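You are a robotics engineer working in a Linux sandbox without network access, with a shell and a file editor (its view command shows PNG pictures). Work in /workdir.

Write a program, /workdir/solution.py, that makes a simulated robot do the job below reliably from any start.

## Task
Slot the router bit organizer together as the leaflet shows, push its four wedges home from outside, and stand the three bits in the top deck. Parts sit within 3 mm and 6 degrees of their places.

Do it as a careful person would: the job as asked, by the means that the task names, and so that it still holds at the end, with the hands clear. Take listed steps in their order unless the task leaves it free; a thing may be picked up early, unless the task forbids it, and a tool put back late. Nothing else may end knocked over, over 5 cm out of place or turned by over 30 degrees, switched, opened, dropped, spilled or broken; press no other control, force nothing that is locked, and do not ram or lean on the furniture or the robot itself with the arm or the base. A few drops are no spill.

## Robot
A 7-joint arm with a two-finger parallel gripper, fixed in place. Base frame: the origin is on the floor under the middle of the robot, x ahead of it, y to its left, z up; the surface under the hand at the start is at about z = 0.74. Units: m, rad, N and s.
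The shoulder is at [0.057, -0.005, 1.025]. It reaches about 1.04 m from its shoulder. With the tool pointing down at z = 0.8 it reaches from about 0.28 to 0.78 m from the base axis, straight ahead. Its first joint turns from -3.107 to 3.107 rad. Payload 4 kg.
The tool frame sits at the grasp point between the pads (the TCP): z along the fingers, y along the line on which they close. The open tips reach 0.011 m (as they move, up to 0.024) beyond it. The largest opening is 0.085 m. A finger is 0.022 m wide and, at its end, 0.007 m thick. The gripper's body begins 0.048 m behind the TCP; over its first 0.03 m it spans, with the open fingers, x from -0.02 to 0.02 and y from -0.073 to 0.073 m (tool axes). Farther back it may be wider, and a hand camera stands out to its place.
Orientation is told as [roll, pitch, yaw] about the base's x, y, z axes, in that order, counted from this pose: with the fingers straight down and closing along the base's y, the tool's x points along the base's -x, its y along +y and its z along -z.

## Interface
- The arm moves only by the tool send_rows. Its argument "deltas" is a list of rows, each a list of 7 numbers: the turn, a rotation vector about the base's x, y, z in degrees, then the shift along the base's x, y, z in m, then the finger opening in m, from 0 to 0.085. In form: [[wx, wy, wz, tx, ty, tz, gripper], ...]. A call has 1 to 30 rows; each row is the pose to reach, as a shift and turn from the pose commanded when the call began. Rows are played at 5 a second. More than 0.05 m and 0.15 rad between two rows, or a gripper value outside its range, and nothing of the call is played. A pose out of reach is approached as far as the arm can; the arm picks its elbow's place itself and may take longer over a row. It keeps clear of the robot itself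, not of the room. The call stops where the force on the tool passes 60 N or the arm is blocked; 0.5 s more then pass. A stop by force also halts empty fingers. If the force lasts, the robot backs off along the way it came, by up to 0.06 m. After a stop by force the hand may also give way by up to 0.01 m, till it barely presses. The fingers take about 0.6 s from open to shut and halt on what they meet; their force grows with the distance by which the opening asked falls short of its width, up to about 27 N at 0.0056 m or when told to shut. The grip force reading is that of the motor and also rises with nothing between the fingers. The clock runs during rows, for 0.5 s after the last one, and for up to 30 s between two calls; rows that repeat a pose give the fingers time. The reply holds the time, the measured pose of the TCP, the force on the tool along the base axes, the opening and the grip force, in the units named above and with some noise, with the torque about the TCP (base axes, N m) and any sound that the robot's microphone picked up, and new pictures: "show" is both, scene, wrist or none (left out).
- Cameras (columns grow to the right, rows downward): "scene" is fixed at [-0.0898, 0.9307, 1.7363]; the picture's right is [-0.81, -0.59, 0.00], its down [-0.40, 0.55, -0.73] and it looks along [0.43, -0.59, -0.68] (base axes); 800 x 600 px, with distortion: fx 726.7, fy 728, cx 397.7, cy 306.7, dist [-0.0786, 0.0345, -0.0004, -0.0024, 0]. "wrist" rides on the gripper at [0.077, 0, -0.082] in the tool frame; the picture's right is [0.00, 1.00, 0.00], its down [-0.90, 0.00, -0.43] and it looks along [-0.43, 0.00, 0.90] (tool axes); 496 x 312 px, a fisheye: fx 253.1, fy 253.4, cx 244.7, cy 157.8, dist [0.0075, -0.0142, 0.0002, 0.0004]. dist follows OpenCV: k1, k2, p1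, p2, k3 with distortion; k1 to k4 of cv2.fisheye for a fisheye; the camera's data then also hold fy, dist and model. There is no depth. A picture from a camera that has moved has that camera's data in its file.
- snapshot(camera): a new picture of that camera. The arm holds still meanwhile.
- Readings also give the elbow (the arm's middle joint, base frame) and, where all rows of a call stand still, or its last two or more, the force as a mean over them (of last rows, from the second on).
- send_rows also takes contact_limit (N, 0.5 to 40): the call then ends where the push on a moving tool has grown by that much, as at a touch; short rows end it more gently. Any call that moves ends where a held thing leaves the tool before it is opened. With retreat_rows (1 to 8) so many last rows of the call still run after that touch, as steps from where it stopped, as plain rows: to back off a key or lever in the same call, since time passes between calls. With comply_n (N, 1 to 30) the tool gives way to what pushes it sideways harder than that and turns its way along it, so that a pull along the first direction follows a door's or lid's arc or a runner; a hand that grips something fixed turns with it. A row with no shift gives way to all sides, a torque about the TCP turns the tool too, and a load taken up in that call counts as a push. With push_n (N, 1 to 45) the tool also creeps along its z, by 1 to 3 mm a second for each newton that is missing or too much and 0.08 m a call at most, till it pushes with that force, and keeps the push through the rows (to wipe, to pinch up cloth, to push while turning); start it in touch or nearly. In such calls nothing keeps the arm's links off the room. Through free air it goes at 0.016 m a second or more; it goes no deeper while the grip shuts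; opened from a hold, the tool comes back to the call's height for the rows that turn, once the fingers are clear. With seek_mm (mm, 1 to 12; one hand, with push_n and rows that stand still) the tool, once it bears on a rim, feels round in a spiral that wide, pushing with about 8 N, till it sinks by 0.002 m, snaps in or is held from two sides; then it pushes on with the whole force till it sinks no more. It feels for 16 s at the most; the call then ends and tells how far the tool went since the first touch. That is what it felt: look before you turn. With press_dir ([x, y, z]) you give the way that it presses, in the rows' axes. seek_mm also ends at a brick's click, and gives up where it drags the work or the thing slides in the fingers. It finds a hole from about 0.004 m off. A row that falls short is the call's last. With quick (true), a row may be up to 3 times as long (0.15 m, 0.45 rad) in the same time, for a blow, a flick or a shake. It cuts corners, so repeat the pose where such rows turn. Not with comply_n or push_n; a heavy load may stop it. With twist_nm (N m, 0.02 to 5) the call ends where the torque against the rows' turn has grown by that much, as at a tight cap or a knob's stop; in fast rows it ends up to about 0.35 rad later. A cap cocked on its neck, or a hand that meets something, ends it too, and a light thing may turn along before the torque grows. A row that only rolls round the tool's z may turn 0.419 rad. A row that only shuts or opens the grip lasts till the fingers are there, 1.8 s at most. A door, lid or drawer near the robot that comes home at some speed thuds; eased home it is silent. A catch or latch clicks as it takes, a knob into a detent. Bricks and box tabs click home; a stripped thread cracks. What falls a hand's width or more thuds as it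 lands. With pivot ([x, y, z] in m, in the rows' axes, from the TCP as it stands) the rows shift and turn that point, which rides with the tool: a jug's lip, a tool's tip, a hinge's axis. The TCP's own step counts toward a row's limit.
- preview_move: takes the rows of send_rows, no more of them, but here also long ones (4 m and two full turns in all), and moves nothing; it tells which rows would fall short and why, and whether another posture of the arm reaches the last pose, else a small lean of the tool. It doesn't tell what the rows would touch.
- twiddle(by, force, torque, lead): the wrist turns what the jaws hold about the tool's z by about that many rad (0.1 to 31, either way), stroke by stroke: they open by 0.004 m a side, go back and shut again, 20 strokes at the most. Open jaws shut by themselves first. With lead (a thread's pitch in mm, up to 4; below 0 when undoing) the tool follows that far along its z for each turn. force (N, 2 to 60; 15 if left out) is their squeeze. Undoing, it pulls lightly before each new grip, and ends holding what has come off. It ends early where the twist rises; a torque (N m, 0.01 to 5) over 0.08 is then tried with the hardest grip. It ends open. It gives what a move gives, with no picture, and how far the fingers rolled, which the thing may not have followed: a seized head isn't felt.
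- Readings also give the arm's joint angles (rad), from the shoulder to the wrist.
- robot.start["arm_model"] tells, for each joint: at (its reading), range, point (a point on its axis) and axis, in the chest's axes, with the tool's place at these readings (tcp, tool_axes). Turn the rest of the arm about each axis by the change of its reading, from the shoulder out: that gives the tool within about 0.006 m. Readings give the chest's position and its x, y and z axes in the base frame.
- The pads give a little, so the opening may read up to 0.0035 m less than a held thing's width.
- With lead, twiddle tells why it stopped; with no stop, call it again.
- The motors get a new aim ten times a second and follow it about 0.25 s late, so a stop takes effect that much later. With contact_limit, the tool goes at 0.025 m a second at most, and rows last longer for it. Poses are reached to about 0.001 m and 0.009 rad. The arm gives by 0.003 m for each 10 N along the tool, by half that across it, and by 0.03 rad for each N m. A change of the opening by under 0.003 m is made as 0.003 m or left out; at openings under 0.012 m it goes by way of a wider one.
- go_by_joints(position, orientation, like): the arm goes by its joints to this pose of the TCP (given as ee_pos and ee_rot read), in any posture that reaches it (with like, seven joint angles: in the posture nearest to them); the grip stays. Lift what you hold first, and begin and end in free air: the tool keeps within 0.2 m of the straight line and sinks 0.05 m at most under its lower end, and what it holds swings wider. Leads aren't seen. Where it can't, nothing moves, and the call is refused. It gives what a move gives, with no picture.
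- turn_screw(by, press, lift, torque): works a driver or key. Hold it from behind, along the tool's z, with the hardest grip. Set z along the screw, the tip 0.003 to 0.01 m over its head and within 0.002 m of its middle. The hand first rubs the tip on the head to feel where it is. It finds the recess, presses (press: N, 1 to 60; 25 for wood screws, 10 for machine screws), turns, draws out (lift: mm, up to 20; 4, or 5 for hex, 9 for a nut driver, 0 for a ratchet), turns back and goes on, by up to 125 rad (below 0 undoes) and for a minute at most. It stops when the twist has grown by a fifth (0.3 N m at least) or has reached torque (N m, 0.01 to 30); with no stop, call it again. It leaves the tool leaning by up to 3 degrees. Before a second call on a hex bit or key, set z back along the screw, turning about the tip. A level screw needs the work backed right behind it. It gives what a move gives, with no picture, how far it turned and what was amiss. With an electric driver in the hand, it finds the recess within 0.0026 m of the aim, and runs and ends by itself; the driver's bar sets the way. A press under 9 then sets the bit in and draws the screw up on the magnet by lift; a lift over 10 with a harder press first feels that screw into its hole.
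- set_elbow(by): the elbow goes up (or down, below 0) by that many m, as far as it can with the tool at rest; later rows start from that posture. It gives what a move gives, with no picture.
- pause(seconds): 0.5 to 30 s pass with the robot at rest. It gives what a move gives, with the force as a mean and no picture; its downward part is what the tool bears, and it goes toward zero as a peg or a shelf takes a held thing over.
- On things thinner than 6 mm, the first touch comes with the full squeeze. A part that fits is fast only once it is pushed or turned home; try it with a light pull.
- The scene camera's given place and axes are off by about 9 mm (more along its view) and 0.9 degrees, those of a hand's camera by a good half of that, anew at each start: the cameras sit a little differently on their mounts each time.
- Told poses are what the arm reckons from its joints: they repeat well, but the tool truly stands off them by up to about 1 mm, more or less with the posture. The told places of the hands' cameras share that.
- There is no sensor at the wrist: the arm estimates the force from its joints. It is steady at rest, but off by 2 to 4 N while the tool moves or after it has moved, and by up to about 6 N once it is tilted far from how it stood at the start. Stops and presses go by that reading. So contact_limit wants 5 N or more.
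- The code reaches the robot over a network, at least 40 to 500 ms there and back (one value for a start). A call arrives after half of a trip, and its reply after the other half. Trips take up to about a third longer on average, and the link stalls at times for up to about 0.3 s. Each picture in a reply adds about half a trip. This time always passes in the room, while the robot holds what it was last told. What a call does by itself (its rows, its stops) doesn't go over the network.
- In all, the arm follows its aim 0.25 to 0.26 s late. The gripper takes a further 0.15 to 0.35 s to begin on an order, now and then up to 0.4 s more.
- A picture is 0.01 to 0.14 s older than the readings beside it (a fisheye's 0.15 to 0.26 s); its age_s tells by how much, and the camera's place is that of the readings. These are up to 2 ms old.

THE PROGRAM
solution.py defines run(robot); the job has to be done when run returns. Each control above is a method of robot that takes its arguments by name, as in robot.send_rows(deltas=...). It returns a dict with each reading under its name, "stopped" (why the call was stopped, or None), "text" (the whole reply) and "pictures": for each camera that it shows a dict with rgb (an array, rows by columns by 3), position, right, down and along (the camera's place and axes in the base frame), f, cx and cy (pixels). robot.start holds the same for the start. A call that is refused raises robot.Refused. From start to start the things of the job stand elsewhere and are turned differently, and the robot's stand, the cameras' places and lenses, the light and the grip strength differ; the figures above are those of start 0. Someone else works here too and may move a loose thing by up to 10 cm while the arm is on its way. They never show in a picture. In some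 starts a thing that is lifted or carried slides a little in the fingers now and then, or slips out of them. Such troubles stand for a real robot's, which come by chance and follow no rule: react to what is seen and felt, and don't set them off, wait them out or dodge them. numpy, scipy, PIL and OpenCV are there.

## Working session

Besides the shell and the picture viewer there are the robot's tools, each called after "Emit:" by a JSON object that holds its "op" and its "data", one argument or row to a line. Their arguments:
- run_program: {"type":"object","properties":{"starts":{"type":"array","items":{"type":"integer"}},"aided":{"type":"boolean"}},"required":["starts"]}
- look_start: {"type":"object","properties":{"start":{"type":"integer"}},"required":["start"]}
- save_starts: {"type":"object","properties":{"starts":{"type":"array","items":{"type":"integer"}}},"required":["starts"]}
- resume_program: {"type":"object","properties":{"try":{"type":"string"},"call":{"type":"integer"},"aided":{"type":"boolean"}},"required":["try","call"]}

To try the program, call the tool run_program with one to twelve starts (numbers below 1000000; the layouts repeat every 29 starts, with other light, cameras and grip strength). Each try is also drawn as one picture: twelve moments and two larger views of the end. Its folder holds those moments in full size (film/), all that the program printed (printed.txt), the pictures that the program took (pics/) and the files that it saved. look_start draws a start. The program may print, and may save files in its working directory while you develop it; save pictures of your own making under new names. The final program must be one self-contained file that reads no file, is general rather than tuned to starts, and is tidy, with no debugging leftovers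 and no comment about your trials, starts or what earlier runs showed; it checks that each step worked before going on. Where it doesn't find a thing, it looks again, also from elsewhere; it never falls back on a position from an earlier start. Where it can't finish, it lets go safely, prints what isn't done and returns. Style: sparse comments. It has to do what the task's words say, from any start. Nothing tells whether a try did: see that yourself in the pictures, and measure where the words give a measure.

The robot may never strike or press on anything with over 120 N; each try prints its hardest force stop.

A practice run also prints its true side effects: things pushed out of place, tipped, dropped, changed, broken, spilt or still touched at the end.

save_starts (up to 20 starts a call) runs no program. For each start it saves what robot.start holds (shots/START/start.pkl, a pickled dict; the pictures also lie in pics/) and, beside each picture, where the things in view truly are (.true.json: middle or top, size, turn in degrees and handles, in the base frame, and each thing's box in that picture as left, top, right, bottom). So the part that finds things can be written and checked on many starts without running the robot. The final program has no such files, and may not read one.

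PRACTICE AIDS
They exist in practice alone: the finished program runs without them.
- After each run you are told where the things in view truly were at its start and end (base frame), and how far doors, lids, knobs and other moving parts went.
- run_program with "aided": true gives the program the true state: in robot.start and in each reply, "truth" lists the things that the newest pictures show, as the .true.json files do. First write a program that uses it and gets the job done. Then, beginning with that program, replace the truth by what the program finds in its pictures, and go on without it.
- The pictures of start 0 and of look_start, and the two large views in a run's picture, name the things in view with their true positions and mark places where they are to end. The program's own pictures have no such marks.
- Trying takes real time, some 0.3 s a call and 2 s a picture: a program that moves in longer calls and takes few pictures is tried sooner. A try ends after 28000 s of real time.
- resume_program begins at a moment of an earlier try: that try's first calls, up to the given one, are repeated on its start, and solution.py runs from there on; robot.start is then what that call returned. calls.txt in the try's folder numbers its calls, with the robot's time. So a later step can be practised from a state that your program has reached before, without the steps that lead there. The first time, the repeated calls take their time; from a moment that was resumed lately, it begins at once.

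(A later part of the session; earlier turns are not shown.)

View /workdir/v/a.jpg

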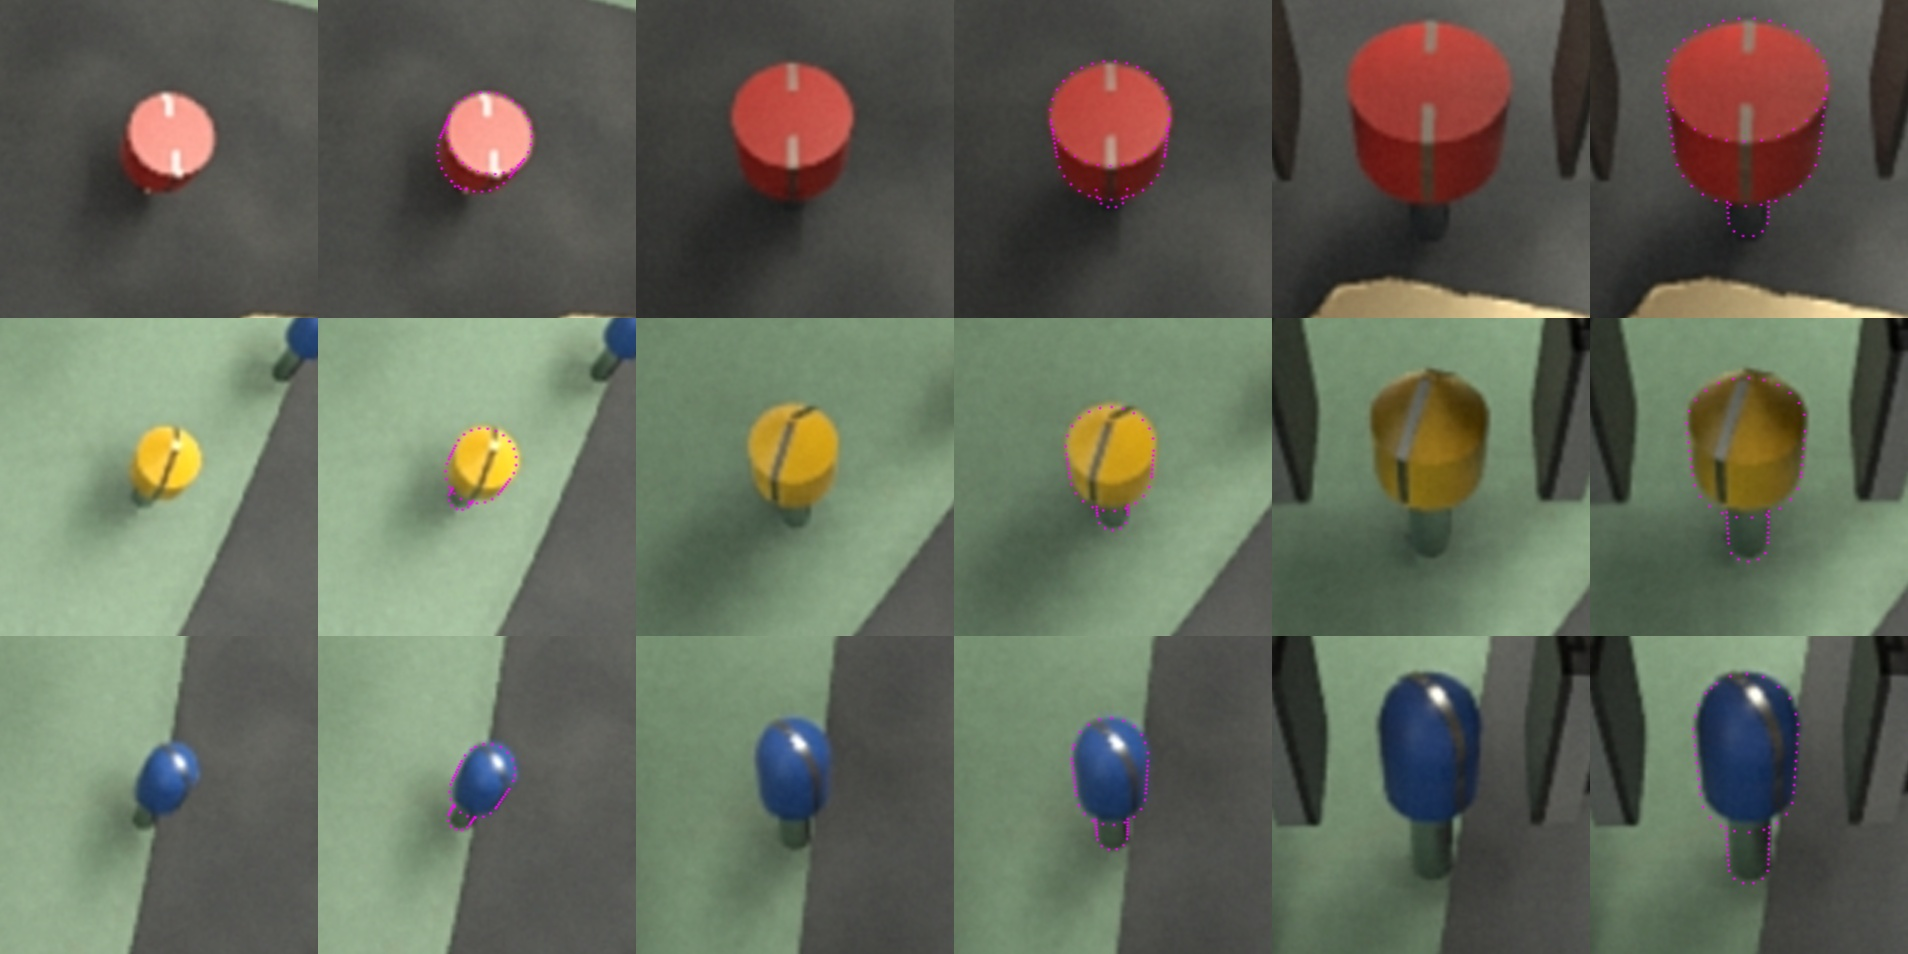

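```bash
cd /workdir; wc -l src/*.py; cat src/a_base.py src/b_shapes.py src/c_camera.py src/e_parts.py
```

```text
   74 src/a_base.py
  142 src/b_shapes.py
   72 src/c_camera.py
  188 src/d_fit.py
   79 src/e_parts.py
  195 src/f_find.py
  142 src/g_arm.py
  218 src/h_plan.py
  522 src/j_job.py
 1632 total
import itertools

import cv2
import numpy as np
from scipy import ndimage
from scipy.spatial import cKDTree

MM = 1e-3
DEG = np.pi / 180
EX, EY, EZ = np.eye(3)


# ---------------------------------------------------------------- poses

def rotation(vector):
    return cv2.Rodrigues(np.array(vector, float))[0]


def rotvec(matrix):
    return cv2.Rodrigues(np.ascontiguousarray(matrix[:3, :3]))[0].ravel()


def pose(position=(0, 0, 0), matrix=None):
    T = np.eye(4)
    T[:3, 3] = position
    if matrix is not None:
        T[:3, :3] = matrix
    return T


def turn(axis, angle):
    return pose(matrix=rotation(np.asarray(axis) * angle))


def shift(x=0.0, y=0.0, z=0.0):
    return pose((x, y, z))


def flat(x, y, z, yaw):
    return pose((x, y, z), rotation(EZ * yaw))


def inverse(T):
    return np.linalg.inv(T)


def apply(T, points):
    return np.asarray(points) @ T[:3, :3].T + T[:3, 3]


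def twist(six):
    return pose(six[:3], rotation(six[3:6]))


def untwist(T):
    return np.r_[T[:3, 3], rotvec(T)]


def heading(T):
    return np.arctan2(T[1, 0], T[0, 0])


def wrap(angle):
    return (angle + np.pi) % (2 * np.pi) - np.pi


def unit(v):
    return v / (np.linalg.norm(v, axis=-1, keepdims=True) + 1e-12)


def apart(A, B):
    """Distance and angle between two poses."""
    six = untwist(inverse(A) @ B)
    return np.linalg.norm(six[:3]), np.linalg.norm(six[3:])


# ---------------------------------------------------------------- shapes

def rectangle(x, y, width, height, radius=0.0):
    """Counter-clockwise outline."""
    points = []
    for k, (sx, sy) in enumerate([(1, 1), (-1, 1), (-1, -1), (1, -1)]):
        cx, cy = x + sx * (width / 2 - radius), y + sy * (height / 2 - radius)
        for a in (np.linspace(0, 90, 5) if radius else [0]):
            points.append((cx + radius * np.cos((90 * k + a) * DEG), cy + radius * np.sin((90 * k + a) * DEG)))
    return points


def circle(x, y, radius):
    return [(x + radius * np.cos(a), y + radius * np.sin(a)) for a in np.arange(12) * 30 * DEG]


class Prism:
    """An outline with holes (mm) in two of a part's axes, extruded along the third."""
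    CELL = 0.25 * MM

    def __init__(self, outline, holes, axes, low, high, spacing=3.0):
        self.axes = list(axes)
        rings = [np.array(outline, float) * MM] + [np.array(h, float)[::-1] * MM for h in holes]
        self.low = np.r_[rings[0].min(0), low * MM]
        self.high = np.r_[rings[0].max(0), high * MM]
        size = ((self.high - self.low)[:2] / self.CELL).astype(int) + 2
        self.solid = np.zeros(size[::-1], np.uint8)
        for k, ring in enumerate(rings):
            corners = np.round((ring - self.low[:2]) / self.CELL * 16).astype(np.int32)
            cv2.fillPoly(self.solid, [corners], int(k == 0), shift=4)
        self.solid = cv2.erode(self.solid, np.ones((3, 3), np.uint8), borderValue=0).astype(bool)
        back = np.argsort(self.axes)
        self.points, self.tangents, self.normals, self.others = (
            np.array(column)[:, back] for column in zip(*self._edges(rings, spacing * MM)))
        self.corners = np.array(list(itertools.product(*zip(self.low, self.high))))[:, back]
        u, v, w = (np.linspace(a, b, int((b - a) / spacing / 1.4 / MM) + 2) for a, b in zip(self.low, self.high))
        faces = np.stack(np.meshgrid(u, v, w[[0, -1]]), -1).reshape(-1, 3)
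        rim = np.vstack(rings + [p[:2] for p in self.points[:, self.axes] if p[2] == self.low[2]])
        self.cloud = np.vstack([faces[self._inside(faces)], *(np.c_[rim, np.full(len(rim), z)] for z in w)])[:, back]

    def _edges(self, rings, spacing):
        def along(length):
            n = max(1, int(round(length / spacing)))
            margin = min(0.5, 1.5 * MM / length)
            return np.linspace(margin, 1 - margin, n) if n > 1 else [0.5]

        low, high = self.low[2], self.high[2]
        for ring in rings:
            steps = np.roll(ring, -1, 0) - ring
            outward = np.c_[unit(steps)[:, ::-1] * [1, -1], np.zeros(len(ring))]
            for k, step in enumerate(steps):
                for t in along(np.linalg.norm(step)):
                    for level, face in ((low, -EZ), (high, EZ)):
                        yield np.r_[ring[k] + t * step, level], np.r_[unit(step), 0], face, outward[k]
                if outward[k] @ outward[k - 1] < 0.75:
                    for t in along(high - low):
                        yield np.r_[ring[k], low + t * (high - low)], EZ, outward[k], outward[k - 1]

    def edges(self, eye):
        sight = eye - self.points
        seen = ((sight * self.normals).sum(1) > 0) | ((sight * self.others).sum(1) > 0)
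        return self.points[seen], self.tangents[seen]

    def _inside(self, q):
        cell = np.round((q[..., :2] - self.low[:2]) / self.CELL).astype(int)
        rows, columns = self.solid.shape
        return self.solid[cell[..., 1].clip(0, rows - 1), cell[..., 0].clip(0, columns - 1)]

    def hides(self, points, eye):
        a = points[:, self.axes]
        d = eye[self.axes] - a
        d[np.abs(d) < 1e-9] = 1e-9
        skin = 0.1 * MM
        t0, t1 = (self.low + skin - a) / d, (self.high - skin - a) / d
        enter = np.maximum(np.minimum(t0, t1).max(1), 0.4 * MM / np.linalg.norm(d, axis=1))
        leave = np.minimum(np.maximum(t0, t1).min(1), 1)
        hit = enter < leave
        if hit.any():
            t = enter[hit, None] + (leave - enter)[hit, None] * np.linspace(0, 1, 20) ** 1.5
            hit[hit] = self._inside(a[hit, None] + t[..., None] * d[hit, None]).any(1)
        return hit


def block(x, y, z):
    return Prism([(x[0], y[0]), (x[1], y[0]), (x[1], y[1]), (x[0], y[1])], [], (0, 1, 2), *z, spacing=6.0)


class Turned:
    """A solid of revolution about z, from (radius, height) pairs in mm, rising."""

    def __init__(self, profile):
        self.profile = np.array(profile, float) * MM
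        reach = self.profile[:, 0].max()
        self.corners = np.array(list(itertools.product((-reach, reach), (-reach, reach), self.profile[[0, -1], 1])))
        levels = np.r_[self.profile[:, 1], np.arange(*self.profile[[0, -1], 1], 3 * MM)]
        radii = np.r_[self.profile[:, 0], np.interp(levels[len(self.profile):], *self.profile.T[::-1])]
        self.cloud = np.array([(x, y, z) for r, z in zip(radii, levels) for x, y in circle(0, 0, r)])

    def edges(self, eye):
        points, tangents = [], []
        away, toward = np.hypot(*eye[:2]) + 1e-9, np.arctan2(eye[1], eye[0])
        steps = np.diff(self.profile, axis=0)
        normals = unit(steps)[:, ::-1] * [1, -1]
        for (r0, z0), (dr, dz), (nr, nz) in zip(self.profile, steps, normals):
            n = max(1, int(np.hypot(dr, dz) / (2 * MM)))
            for t in (np.arange(n) + 0.5) / n:
                r, z = r0 + t * dr, z0 + t * dz
                grazing = (r - nz * (eye[2] - z) / nr) / away if abs(nr) > 0.05 else 2
                if abs(grazing) < 0.9:
                    for a in toward + np.arccos(grazing) * np.array([1, -1]):
                        points.append((r * np.cos(a), r * np.sin(a), z))
                        tangents.append(unit(np.array([dr * np.cos(a), dr * np.sin(a), dz])))
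        for (r, z), before, after in zip(self.profile[1:], normals, normals[1:]):
            for a in np.linspace(0, 2 * np.pi, max(12, int(r * 2500)), endpoint=False):
                facing = [nr * (away * np.cos(a - toward) - r) + nz * (eye[2] - z) > 0 for nr, nz in (before, after)]
                if facing[0] != facing[1] or (facing[0] and before @ after < 0.5):
                    points.append((r * np.cos(a), r * np.sin(a), z))
                    tangents.append((-np.sin(a), np.cos(a), 0))
        return np.reshape(points, (-1, 3)), np.reshape(tangents, (-1, 3))

    def hides(self, points, eye):
        steps = np.geomspace(1.0, 60, 24)[None, :, None] * MM
        q = points[:, None] + steps * unit(eye - points)[:, None]
        radius = np.interp(q[..., 2], self.profile[:, 1], self.profile[:, 0], left=0, right=0)
        return (np.hypot(q[..., 0], q[..., 1]) < radius - 0.3 * MM).any(1)


class Placed:
    """A solid at a pose within its body."""

    def __init__(self, solid, T):
        self.solid, self.pose, self.back = solid, T, inverse(T)
        self.corners, self.cloud = apply(T, solid.corners), apply(T, solid.cloud)

    def edges(self, eye):
        points, tangents = self.solid.edges(apply(self.back, eye))
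        return apply(self.pose, points), tangents @ self.pose[:3, :3].T

    def hides(self, points, eye):
        return self.solid.hides(apply(self.back, points), apply(self.back, eye))


# ---------------------------------------------------------------- pictures

class View:
    """One picture with its camera; `mount` is the shared correction of the camera's told pose."""

    def __init__(self, picture, mount):
        self.rgb = np.asarray(picture['rgb'])
        u, _, vt = np.linalg.svd(np.array([picture[k] for k in ('right', 'down', 'along')], float).T)
        self.told = pose(picture['position'], u @ vt)
        self.focal = np.array([picture['f'], picture.get('fy', picture['f'])], float)
        self.centre = np.array([picture['cx'], picture['cy']], float)
        self.dist = np.r_[picture.get('dist', []), np.zeros(5)][:5]
        self.fisheye = picture.get('model') == 'fisheye'
        self.mount = mount
        self.hand = None
        self.covers = []
        self.tints = self.sights = None
        self.masks = {}
        self.smooth = cv2.GaussianBlur(self.rgb.astype(np.float32), (0, 0), 0.6)

    @property
    def pose(self):
        return self.told @ twist(self.mount)

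    def pixels(self, q):
        """Pixels of points given in the camera's frame."""
        k = self.dist
        if self.fisheye:
            r = np.hypot(q[..., 0], q[..., 1]) + 1e-12
            t = np.arctan2(r, q[..., 2])
            t2 = np.minimum(t * t, 2.0)
            m = q[..., :2] * (t * (1 + t2 * (k[0] + t2 * (k[1] + t2 * (k[2] + t2 * k[3])))) / r)[..., None]
        else:
            x, y = np.moveaxis(q[..., :2] / np.maximum(q[..., 2:], 1e-3), -1, 0).clip(-1.5, 1.5)
            r2 = x * x + y * y
            d = 1 + r2 * (k[0] + r2 * (k[1] + r2 * k[4]))
            m = np.stack([x * d + 2 * k[2] * x * y + k[3] * (r2 + 2 * x * x),
                          y * d + k[2] * (r2 + 2 * y * y) + 2 * k[3] * x * y], -1)
        return m * self.focal + self.centre

    def project(self, points):
        return self.pixels(apply(inverse(self.pose), points))

    def rays(self, uv):
        def lift(m):
            if not self.fisheye:
                return unit(np.concatenate([m, np.ones_like(m[..., :1])], -1))
            t = np.linalg.norm(m, axis=-1, keepdims=True)
            return np.concatenate([unit(m) * np.sin(t), np.cos(t)], -1)

        uv = np.asarray(uv, float)
        m = (uv - self.centre) / self.focal
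        for _ in range(5):
            m = m + (uv - self.pixels(lift(m))) / self.focal
        return lift(m) @ self.pose[:3, :3].T

    def on_level(self, uv, z):
        eye, d = self.pose[:3, 3], self.rays(uv)
        return eye + d * ((z - eye[2]) / np.minimum(d[..., 2:], -1e-3))

    def within(self, uv, margin=3):
        size = np.array(self.rgb.shape[1::-1])
        inside = ((uv >= margin) & (uv < size - 1 - margin)).all(-1)
        return inside & (np.linalg.norm((uv - self.centre) / self.focal, axis=-1) < 1.0)

    def sample(self, uv, image=None):
        image = self.smooth if image is None else image
        grid = uv.reshape(len(uv), -1, 2).astype(np.float32)
        values = cv2.remap(image, grid, None, cv2.INTER_LINEAR, borderMode=cv2.BORDER_REPLICATE)
        return values.reshape(uv.shape[:-1] + image.shape[2:])


# ---------------------------------------------------------------- the kit (mm)

TABLE = 0.74
CHEEK_X, RAIL_Y = 75.0, -52.75
POSTS = [(-28.4, 36.0), (31.0, 70.0)]


def peg(middle, width, foot, end):
    """Outline of a chamfered tenon or post, from its foot round its end and back."""
    side = np.sign(end - foot)
    half = [(width / 2, foot), (width / 2, end - 2 * side), (width / 2 - 2, end)]
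    return [(middle + side * y, z) for y, z in half] + [(middle - side * y, z) for y, z in half[::-1]]


def notch(middle, edge, depth):
    side = np.sign(edge - depth)
    return [(middle + side * y, z) for y, z in [(6.5, edge), (6.5, depth), (-6.5, depth), (-6.5, edge)]]


SHANK = Turned([(0, 0), (4, 0), (4, 26), (0, 26)])
SHAPES = {
    'floor': [Prism(rectangle(0, 0, 218, 148, 8),
                    [rectangle(x, y, 13, 25) for x in (-CHEEK_X, CHEEK_X) for y in (-32, 32)], (0, 1, 2), -12, 0)],
    'cheek': [Prism([(-69.5, 0), *peg(-32, 24, 0, -11), *peg(32, 24, 0, -11), (61.5, 0), (61.5, 70),
                     *peg(31, 26, 70, 100), (1.6, 70), (1.6, 36), *peg(-28.4, 26, 36, 66), *notch(RAIL_Y, 36, 18),
                     (-69.5, 36)], [rectangle(y, z + 16.2, 13, 9.8) for y, z in POSTS], (1, 2, 0), -6, 6)],
    'rail': [Prism([(-100, 0), *notch(-CHEEK_X, 0, 17.5), *notch(CHEEK_X, 0, 17.5), (100, 0), (100, 35), (-100, 35)],
                   [], (0, 2, 1), -6, 6)],
    'deck': [Prism(rectangle(0, 0, 208, 46, 5), [rectangle(x, 0, 13, 27) for x in (-CHEEK_X, CHEEK_X)]
                   + [circle(x, 0, 4.5) for x in (-42, 0, 42)], (0, 1, 2), 0, 12)],
    'wedge': [Prism([(-22, 0), (22, 0), (22, 18.5), (20.5, 20), (4.3, 20), (4.3, 8), (-8, 8), (-22, 5)],
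                    [], (0, 2, 1), -6, 6, spacing=2)],
    'red bit': [SHANK, Turned([(0, 26), (12.5, 26), (12.5, 44), (0, 44)])],
    'yellow bit': [SHANK, Turned([(0, 26), (9.5, 26), (9.5, 40), (0.5, 50), (0, 50)])],
    'blue bit': [SHANK, Turned([(0, 26), (8, 26), (8, 44), (7.4, 47), (5.7, 49.7), (3, 51.4), (0, 52)])],
    'rack': [Prism(rectangle(0, 0, 110, 181), [], (0, 1, 2), 0, 14, spacing=5)],
    'block': [Prism(rectangle(0, 0, 166, 32), [], (0, 1, 2), 0, 30, spacing=4)],
    'leaflet': [Prism([(-96, 2), (54, 2), (54, 264)], [], (1, 2, 0), -210, 210, spacing=8)],
}


def part(kind, T=None):
    return Body(kind, SHAPES[kind], T)


BITS = ['red bit', 'yellow bit', 'blue bit']
HALF_TURNS = [np.eye(4), turn(EZ, np.pi)]
SYMMETRIES = {'rail': HALF_TURNS, 'deck': HALF_TURNS + [T @ shift(z=12 * MM) @ turn(EX, np.pi) for T in HALF_TURNS],
              **{bit: [turn(EZ, a * DEG) for a in range(0, 360, 15)] for bit in BITS}}


class Slot:
    """A part's place on the floor plate, the way it goes in and the parts it bears on.

    `rims` tells how far short of its place the part can be caught, and across which axes it must then be moved.
    """

    def __init__(self, name, kind, position, rims, parents=(), yaw=0.0, way=-EZ, seat=0.0):
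        self.name, self.kind, self.parents = name, kind, parents
        self.place = flat(*np.array(position) * MM, yaw)
        self.rims = [(depth * MM, np.array(axes)) for depth, *axes in rims]
        self.way, self.travel, self.seat = np.array(way, float), self.rims[0][0], seat * MM
        self.body = None


def leaflet_steps():
    """The slots in the leaflet's order; those of one step may go in any order."""
    cheeks = [Slot(f'{side} cheek', 'cheek', (x, 0, 0), [(11, EX)]) for side, x in (('left', -CHEEK_X), ('right', CHEEK_X))]
    rail = Slot('rail', 'rail', (0, RAIL_Y, 0.5), [(35.5, EX), (18, EY)], cheeks)
    levels = list(zip(('lower', 'top'), POSTS))
    decks = [Slot(f'{level} deck', 'deck', (0, y, z), [(30, EX)], cheeks) for level, (y, z) in levels]
    wedges = [[Slot(f'{level} wedge of the {cheek.name}', 'wedge', (side * (CHEEK_X + 1.7), y, z + 12), [(26.3, EY)],
                    [cheek], yaw=(side < 0) * np.pi, way=-side * EX) for cheek, side in zip(cheeks, (-1, 1))]
              for level, (y, z) in levels]
    bits = [Slot(kind, kind, (x, POSTS[1][0], POSTS[1][1] + 12 - 26), [(26, EX, EY)], decks[1:], seat=26)
            for kind, x in zip(BITS, (-42, 0, 42))]
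    return [cheeks, [rail], decks[:1], decks[1:], *wedges, bits]
```

```bash
cd /workdir; cat src/d_fit.py src/f_find.py
```

```text
# ---------------------------------------------------------------- fitting shapes to edges

class Body:
    def __init__(self, kind, solids, T=None):
        self.kind, self.solids = kind, solids
        self.pose = np.eye(4) if T is None else T
        corners = np.vstack([s.corners for s in solids])
        self.low, self.high = corners.min(0), corners.max(0)

    @property
    def middle(self):
        return apply(self.pose, (self.low + self.high) / 2)

    @property
    def radius(self):
        return np.linalg.norm(self.high - self.low) / 2

    @property
    def cloud(self):
        return apply(self.pose, np.vstack([s.cloud for s in self.solids]))

    def at(self, T):
        return Body(self.kind, self.solids, T)

    def hides(self, points, eye):
        sight = unit(points - eye)
        near = np.linalg.norm(np.cross(sight, self.middle - eye), axis=1) < self.radius
        hit = np.zeros(len(points), bool)
        if near.any():
            back = inverse(self.pose)
            local, eye = apply(back, points[near]), apply(back, eye)
            hit[near] = np.any([s.hides(local, eye) for s in self.solids], 0)
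        return hit


def group(bodies):
    """One rigid body in the frame of the first."""
    back = inverse(bodies[0].pose)
    return Body(bodies[0].kind, [Placed(s, back @ b.pose) for b in bodies for s in b.solids], bodies[0].pose)


def unhidden(view, points, others):
    seen = view.within(view.project(points))
    eye = view.pose[:3, 3]
    for other in [*others, *view.covers]:
        if seen.any():
            seen[seen] = ~other.hides(points[seen], eye)
    return seen


def outline(body, view, others=()):
    """The body's visible edge points (own frame), their pixels and the edges' normals in the picture."""
    eye = apply(inverse(body.pose), view.pose[:3, 3])
    points, tangents = (np.concatenate(c) for c in zip(*[s.edges(eye) for s in body.solids]))
    seen = unhidden(view, apply(body.pose, points), [body] + [o for o in others if o is not body])
    points, tangents = points[seen], tangents[seen]
    uv = view.project(apply(body.pose, points))
    along = view.project(apply(body.pose, points + tangents * MM)) - uv
    length = np.linalg.norm(along, axis=1)
    keep = length > 0.3 * np.median(length) if len(length) else length > 0
    return points[keep], uv[keep], unit(along[keep])[:, ::-1] * [1, -1]


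def room_between(uv, normals):
    """For each edge point, how far off the next parallel edge runs (px)."""
    _, near = cKDTree(uv).query(uv, min(14, len(uv)))
    offset = uv[near] - uv[:, None]
    across = np.abs((offset * normals[:, None]).sum(-1))
    parallel = np.abs((normals[near] * normals[:, None]).sum(-1)) > 0.9
    beside = (np.linalg.norm(offset, axis=-1) ** 2 - across ** 2 < 16) & (across > 0.4)
    return np.where(parallel & beside, across, 20).min(1)


def edge_profiles(view, uv, normals, reach):
    """Strength of the picture's edges along each normal, and their step in brightness."""
    offsets = np.arange(-reach - 1, reach + 1.01, 0.5)
    line = uv[:, None] + offsets[None, :, None] * normals[:, None]
    side = normals[:, None, ::-1] * [1, -1]
    colour = sum(view.sample(line + side * s) for s in (-1, 0, 1)) / 3
    slope = colour[:, 2:] - colour[:, :-2]
    light = slope.mean(-1)
    strength = np.sqrt(light ** 2 + 3 * ((slope - light[..., None]) ** 2).sum(-1))
    return offsets[1:-1], strength, light


def find_edges(view, uv, normals, reach):
    offsets, strength, light = edge_profiles(view, uv, normals, np.ceil(reach.max() * 2) / 2)
    mid = strength[:, 1:-1]
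    off = np.abs(offsets[1:-1]) / reach[:, None]
    peak = (mid >= strength[:, :-2]) & (mid > strength[:, 2:]) & (mid > 2.0) & (off < 1)
    score = np.where(peak, np.sqrt(mid) * np.exp(-off ** 2), 0)
    k, rows = score.argmax(1) + 1, np.arange(len(uv))
    a, b, c = strength[rows, k - 1], strength[rows, k], strength[rows, k + 1]
    offset = offsets[k] + 0.25 * (a - c) / np.minimum(a - 2 * b + c, -1e-6)
    found = score.max(1) > 0
    return np.where(found, offset, 0), np.where(found, b, 0), light[rows, k]


class Fit:
    """Moves bodies, and on request the cameras' mount, until their edges lie on those in the views.

    `spreads` holds each body's prior standard deviations (own frame: shifts, then turns) about its anchor.
    """
    SHAKE = np.r_[[0.25 * MM] * 3, [0.03 * DEG] * 3, 0.4]

    def __init__(self, bodies, spreads, views, others=(), mount_spreads=None, reaches=(5, 3, 2, 1.5), anchors=None):
        self.bodies, self.views, self.others = bodies, views, [*bodies, *others]
        self.first = anchors or [b.pose for b in bodies]
        self.mount = views[0].mount
        self.first_mount = self.mount.copy()
        self.shaken = np.zeros((len(views), 7))
        self.calibrating = mount_spreads is not None
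        self.prior = np.diag(np.r_[np.ravel(spreads), mount_spreads if self.calibrating else np.full(6, 1e-7),
                                   np.tile(self.SHAKE, len(views))] ** -2.0)
        for reach in reaches:
            self._measure(reach)
            for k in range(3):
                self._step(max(0.5, reach / (2.0 + k)))
        self._judge()

    def _camera(self, j):
        return self.views[j].pose @ twist(self.shaken[j])

    def _measure(self, reach):
        self.marks = []
        for (i, body), (j, view) in itertools.product(enumerate(self.bodies), enumerate(self.views)):
            points, uv, normals = outline(body, view, self.others)
            if len(points) < 6:
                continue
            uv, J, index = self._slopes(i, j, points, normals)
            doubt = np.sqrt(J ** 2 @ (1 / np.diag(self.prior)[index[:-1]]))
            offset, strength, light = find_edges(view, uv, normals, np.minimum(reach, 1 + 2.2 * doubt))
            room = room_between(uv, normals)
            noise = np.sqrt(0.3 ** 2 + (2.5 / (strength + 1e-3)) ** 2 + np.where(room < 4.5, room / 2.5, 0) ** 2)
            # Neighbouring points of one edge share their errors.
            noise = noise * max(1.0, (len(points) / 25) ** 0.35)
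            self.marks.append((i, j, points, uv + offset[:, None] * normals, normals, noise, strength,
                               np.tanh(light / 30)))

    def _slopes(self, i, j, points, normals):
        """The points' pixels, how these move along the normals with the unknowns, and which unknowns those are."""
        seat = inverse(self._camera(j)) @ self.bodies[i].pose
        q = apply(seat, points)
        uv = self.views[j].pixels(q)
        slope = np.stack([((self.views[j].pixels(q + e * 1e-5) - uv) * normals).sum(1) / 1e-5 for e in np.eye(3)], 1)
        own = slope @ seat[:3, :3]
        camera = -np.c_[slope, np.cross(q, slope)]
        n = 6 * len(self.bodies)
        index = np.r_[6 * i:6 * i + 6, n:n + 6, n + 6 + 7 * j:n + 13 + 7 * j]
        return uv, np.c_[own, np.cross(points, own), camera, camera], index

    def _misses(self, mark):
        i, j, points, target, normals, _, _, glare = mark
        uv, J, index = self._slopes(i, j, points, normals)
        return ((uv - target) * normals).sum(1) - glare * self.shaken[j, 6], np.c_[J, -glare], index

    def _step(self, tolerance):
        n = 6 * len(self.bodies)
        state = np.r_[np.ravel([untwist(inverse(T) @ b.pose) for T, b in zip(self.first, self.bodies)]),
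                      self.mount - self.first_mount, self.shaken.ravel()]
        H, g = self.prior.copy(), self.prior @ state
        for mark in self.marks:
            miss, J, index = self._misses(mark)
            weight = (1 + (miss / tolerance) ** 2) ** -2 / mark[5] ** 2
            H[np.ix_(index, index)] += J.T @ (J * weight[:, None])
            g[index] += J.T @ (miss * weight)
        scale = np.diag(H) ** -0.5
        self.covariance = np.linalg.inv(H * np.outer(scale, scale)) * np.outer(scale, scale)
        change = -self.covariance @ g
        for i, body in enumerate(self.bodies):
            body.pose = body.pose @ twist(change[6 * i:6 * i + 6])
        if self.calibrating:
            self.mount += change[n:n + 6]
        self.shaken += change[n + 6:].reshape(-1, 7)

    def _judge(self):
        """Per body and view: the edge points in sight, those on a clear edge, and their share in the worst direction."""
        self.sighted, self.matched, self.weakest = np.zeros((3, len(self.bodies), len(self.views)))
        for mark in self.marks:
            normals, good = mark[4], (np.abs(self._misses(mark)[0]) < 1.0) & (mark[6] > 3.5)
            self.sighted[mark[:2]], self.matched[mark[:2]] = len(good), good.sum()
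            shares = np.linalg.solve(normals.T @ normals + np.eye(2), normals[good].T @ normals[good])
            self.weakest[mark[:2]] = np.linalg.eigvals(shares).real.min()
        self.support = self.matched.sum(1) / np.maximum(self.sighted.sum(1), 1)
        n = 6 * len(self.bodies)
        self.errors = np.sqrt(np.diag(self.covariance)[:n]).reshape(-1, 6)


# ---------------------------------------------------------------- finding things by colour

# Redness, yellowness and brightness, as log ratios to the green bench top.
PALE = (0.08, 0.48), (-0.25, 0.5), (0.08, 9)
BROWN = (0.27, 0.68), (0.1, 0.65), (-9, 0.55)
COLOURS = {
    'bench': ((-0.15, 0.09), (-0.1, 0.1), (-0.8, 9)),
    'floor': PALE, 'deck': PALE, 'cheek': BROWN, 'rack': BROWN, 'block': BROWN,
    'leaflet': ((0.08, 0.6), (-0.25, 0.6), (-0.6, 9)),
    'rail': ((0.48, 1.0), (0.06, 0.65), (-9, 9)),
    'wedge': ((0.22, 0.7), (-0.07, 0.28), (-9, 0.1)),
    'red bit': ((0.55, 9), (-0.4, 0.1), (-9, 9)),
    'yellow bit': ((0.1, 0.7), (0.55, 9), (-9, 9)),
    'blue bit': ((-9, 0.12), (-9, -0.3), (-9, 9)),
}
QUARTER = np.pi / 2
UPRIGHT, UPSIDE_DOWN = np.eye(4), turn(EX, np.pi)
ON_SIDES = [turn(EX, QUARTER), turn(EX, -QUARTER)]
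RESTS = {'cheek': [UPRIGHT, turn(EY, QUARTER), turn(EY, -QUARTER)], 'deck': [UPRIGHT, ON_SIDES[0]],
         'rail': [UPRIGHT, ON_SIDES[0], UPSIDE_DOWN], 'wedge': [UPRIGHT, *ON_SIDES, UPSIDE_DOWN],
         'red bit': [UPRIGHT, ON_SIDES[0], UPSIDE_DOWN], 'yellow bit': [UPRIGHT, ON_SIDES[0]],
         'blue bit': [UPRIGHT, ON_SIDES[0]]}


def bench_colour(view):
    """The colour of the green bench top in this picture, if enough of it shows."""
    red, green, blue = np.moveaxis(view.smooth, -1, 0)
    likely = (green > red) & (green > blue) & (green * green > 1.14 * red * blue) & (green > 50)
    return np.median(view.smooth[likely], 0) if likely.mean() > 0.04 else None


def tints(view, bench):
    red, green, blue = np.moveaxis(np.log((view.smooth + 4) / (bench + 4)), -1, 0)
    return red - green, green - blue, green


def membership(view, kind):
    grades = [np.minimum(value - low, high - value) for value, (low, high) in zip(view.tints, COLOURS[kind])]
    return (0.5 + np.min(grades, 0) / 0.08).clip(0, 1).astype(np.float32)


def silhouette(view, body):
    if view.sights is None:
        rows, columns = view.rgb.shape[:2]
        view.sights = view.rays(np.stack(np.meshgrid(np.arange(columns), np.arange(rows)), -1)) @ view.pose[:3, :3]
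    camera = view.pose
    middle = apply(inverse(camera), body.middle)
    distance = np.linalg.norm(middle)
    mask = view.sights @ middle > np.sqrt(max(distance ** 2 - body.radius ** 2, 0))
    mask[mask] = body.hides(apply(camera, view.sights[mask] * (distance + body.radius)), camera[:3, 3])
    return mask


def grown(mask, pixels):
    return cv2.dilate(mask.astype(np.uint8), cv2.getStructuringElement(cv2.MORPH_ELLIPSE, (2 * pixels + 1,) * 2)) > 0


def evidence(view, kind, known):
    """How well each pixel has the kind's colour; NaN where the hand or a known body is seen."""
    image = membership(view, kind)
    hidden = np.zeros(image.shape, bool)
    for body in [*view.covers, *known]:
        key = id(body.solids[0]), body.pose.tobytes(), view.mount.tobytes()
        if key not in view.masks:
            view.masks[key] = ndimage.binary_fill_holes(silhouette(view, body))
        hidden |= view.masks[key]
    image[grown(hidden, 2)] = np.nan
    return image


def painted(body):
    """The portion that has the kind's colour."""
    return Body(body.kind, body.solids[1:], body.pose) if body.kind in BITS else body


def overlap(body, views, images):
    """Intersection over union of the body's silhouettes with the coloured areas there."""
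    both = either = 0.0
    for view, image in zip(views, images):
        mask = silhouette(view, painted(body))
        if mask.any():
            inside = image[mask]
            around = image[grown(mask, int(np.clip(np.sqrt(mask.sum()) / 3, 3, 9))) & ~mask]
            both += np.nansum(inside)
            either += np.isfinite(inside).sum() + np.nansum(around)
    return (both + 7) / (either + 10)


class Plan:
    """A grid over part of the bench, onto which the views are laid at chosen heights."""

    def __init__(self, low, high, cell):
        self.cell = cell
        self.xy = np.stack(np.meshgrid(np.arange(low[0], high[0], cell), np.arange(low[1], high[1], cell)), -1)

    def cropped(self, area, *maps):
        """The plan, an area and more maps on it, cut down to that area with a border."""
        window = ndimage.find_objects(grown(area, 25).astype(int))[0]
        xy = self.xy[window]
        return Plan(xy[0, 0], xy[-1, -1] + self.cell / 2, self.cell), area[window], *(m[window] for m in maps)

    def mosaic(self, views, images, z):
        points = np.dstack([self.xy, np.full(self.xy.shape[:2], z)])
        total, count = np.zeros((2, *self.xy.shape[:2]), np.float32)
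        for view, image in zip(views, images):
            uv = view.project(points)
            value = np.where(view.within(uv), view.sample(uv, image), np.nan)
            total += np.nan_to_num(value)
            count += np.isfinite(value)
        return total / (count + 0.2)

    def stencil(self, xy, reach):
        """Positive on a cross-section, negative on a band around it."""
        size = int(reach / self.cell) + 6
        mask = np.zeros((2 * size + 1,) * 2, np.uint8)
        cells = np.round(xy / self.cell).astype(int) + size
        mask[cells[:, 1], cells[:, 0]] = 1
        mask = ndimage.binary_fill_holes(cv2.morphologyEx(mask, cv2.MORPH_CLOSE, np.ones((5, 5), np.uint8)))
        band = grown(mask, 4) & ~grown(mask, 1)
        return (mask / mask.sum() - 0.7 * band / band.sum()).astype(np.float32)

    def guesses(self, body, views, images, ground, allowed):
        """Likely poses of a body that rests on the ground as it is turned now, with their scores."""
        cloud = painted(body).cloud
        if body.kind == 'leaflet':
            cloud = cloud[cloud[:, 1] < -0.04] * [1, 1, 0]
        seat = -np.r_[(cloud.min(0) + cloud.max(0))[:2] / 2, body.cloud[:, 2].min()]
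        cloud = cloud + seat
        cloud[:, :2] *= 1 - self.cell / 2 / cloud.max(0)[:2]
        low, high = cloud[:, 2].min(), cloud[:, 2].max()
        levels = [high] if high - low < 0.015 else low + (high - low) * np.array([0.15, 0.5, 0.85])
        reach = np.linalg.norm(cloud[:, :2], axis=1).max()
        layers = [(self.mosaic(views, images, ground + z), self.stencil(cloud[np.abs(cloud[:, 2] - z) < 0.005, :2], reach))
                  for z in levels]
        yaws = np.linspace(0, 360, 2 * int(np.clip(reach / self.cell * 1.5, 6, 45)), endpoint=False)
        scores = np.zeros((len(yaws), *allowed.shape), np.float32)
        for k, yaw in enumerate(yaws):
            for mosaic, stencil in layers:
                spin = cv2.getRotationMatrix2D((len(stencil) // 2,) * 2, -yaw, 1)
                scores[k] += cv2.filter2D(mosaic, -1, cv2.warpAffine(stencil, spin, stencil.shape),
                                          borderType=cv2.BORDER_CONSTANT) * allowed / len(layers)
        best = scores.max(0)
        peaks = np.argwhere((best == ndimage.maximum_filter(best, int(min(reach, 0.03) / self.cell) * 2 + 1)) & (best > 0.15))
        return [(best[i, j], flat(*self.xy[i, j], ground, yaws[scores[:, i, j].argmax()] * DEG), shift(*seat) @ body.pose)
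                for i, j in peaks]


def resting(body, lift=1.5 * MM, tilt=2 * DEG):
    """Prior spreads of a body that lies on something level."""
    up = body.pose[2, :3] ** 2
    return np.r_[np.sqrt(up * lift ** 2 + (1 - up) * (8 * MM) ** 2), np.sqrt(up * (8 * DEG) ** 2 + (1 - up) * tilt ** 2)]


def rate(body, views, images, known, reaches=(6, 4, 2.5, 1.5)):
    """Fit the body where it is guessed and tell how well edges and colours bear it out."""
    fit = Fit([body], [resting(body)], views, known, reaches=reaches)
    return fit.matched.sum() / (fit.sighted.sum() + 4) * overlap(body, views, images)


def search(body, views, known, plan, allowed, spots=2, grounds=(TABLE + MM,)):
    """The body's best rated pose at each of the likeliest spots, best first."""
    images = [evidence(view, body.kind, known) for view in views]
    guesses = [guess for rest in RESTS.get(body.kind, [UPRIGHT]) for ground in grounds
               for guess in plan.guesses(body.at(rest), views, images, ground, allowed)]
    guesses.sort(key=lambda guess: -guess[0])
    found = []
    while guesses and len(found) < spots:
        top, centre, _ = guesses[0]
        here = [np.linalg.norm((place - centre)[:2, 3]) < 0.022 for _, place, _ in guesses]
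        trials = [body.at(place @ turn(EZ, yaw) @ rest) for score, place, rest in itertools.compress(guesses, here)
                  if score > 0.55 * top for yaw in headings(body.at(rest))]
        found.append(best_of(trials, views, images, known))
        guesses = [guess for guess, near in zip(guesses, here) if not near]
    return sorted(found, key=lambda pair: -pair[0])


def headings(body):
    """The turns that a coloured patch doesn't tell apart."""
    upright = abs(body.pose[2, 2]) > 0.9
    if body.kind in BITS:
        return [0] if upright else np.arange(8) * np.pi / 4
    return [0] if body.kind in ('floor', 'deck', 'block') else [0, np.pi]


def best_of(trials, views, images, known):
    return max(((rate(trial, views, images, known), trial) for trial in trials), key=lambda pair: pair[0])


def bench_area(green):
    labels, _ = ndimage.label(ndimage.binary_opening(green, iterations=2))
    sizes = np.bincount(labels.ravel())
    cells = np.argwhere(green & (labels > 0) & (sizes[labels] > 0.1 * sizes[1:].max()))[:, ::-1]
    return cv2.fillConvexPoly(np.zeros(green.shape, np.uint8), cv2.convexHull(cells.astype(np.int32)), 1) > 0
```

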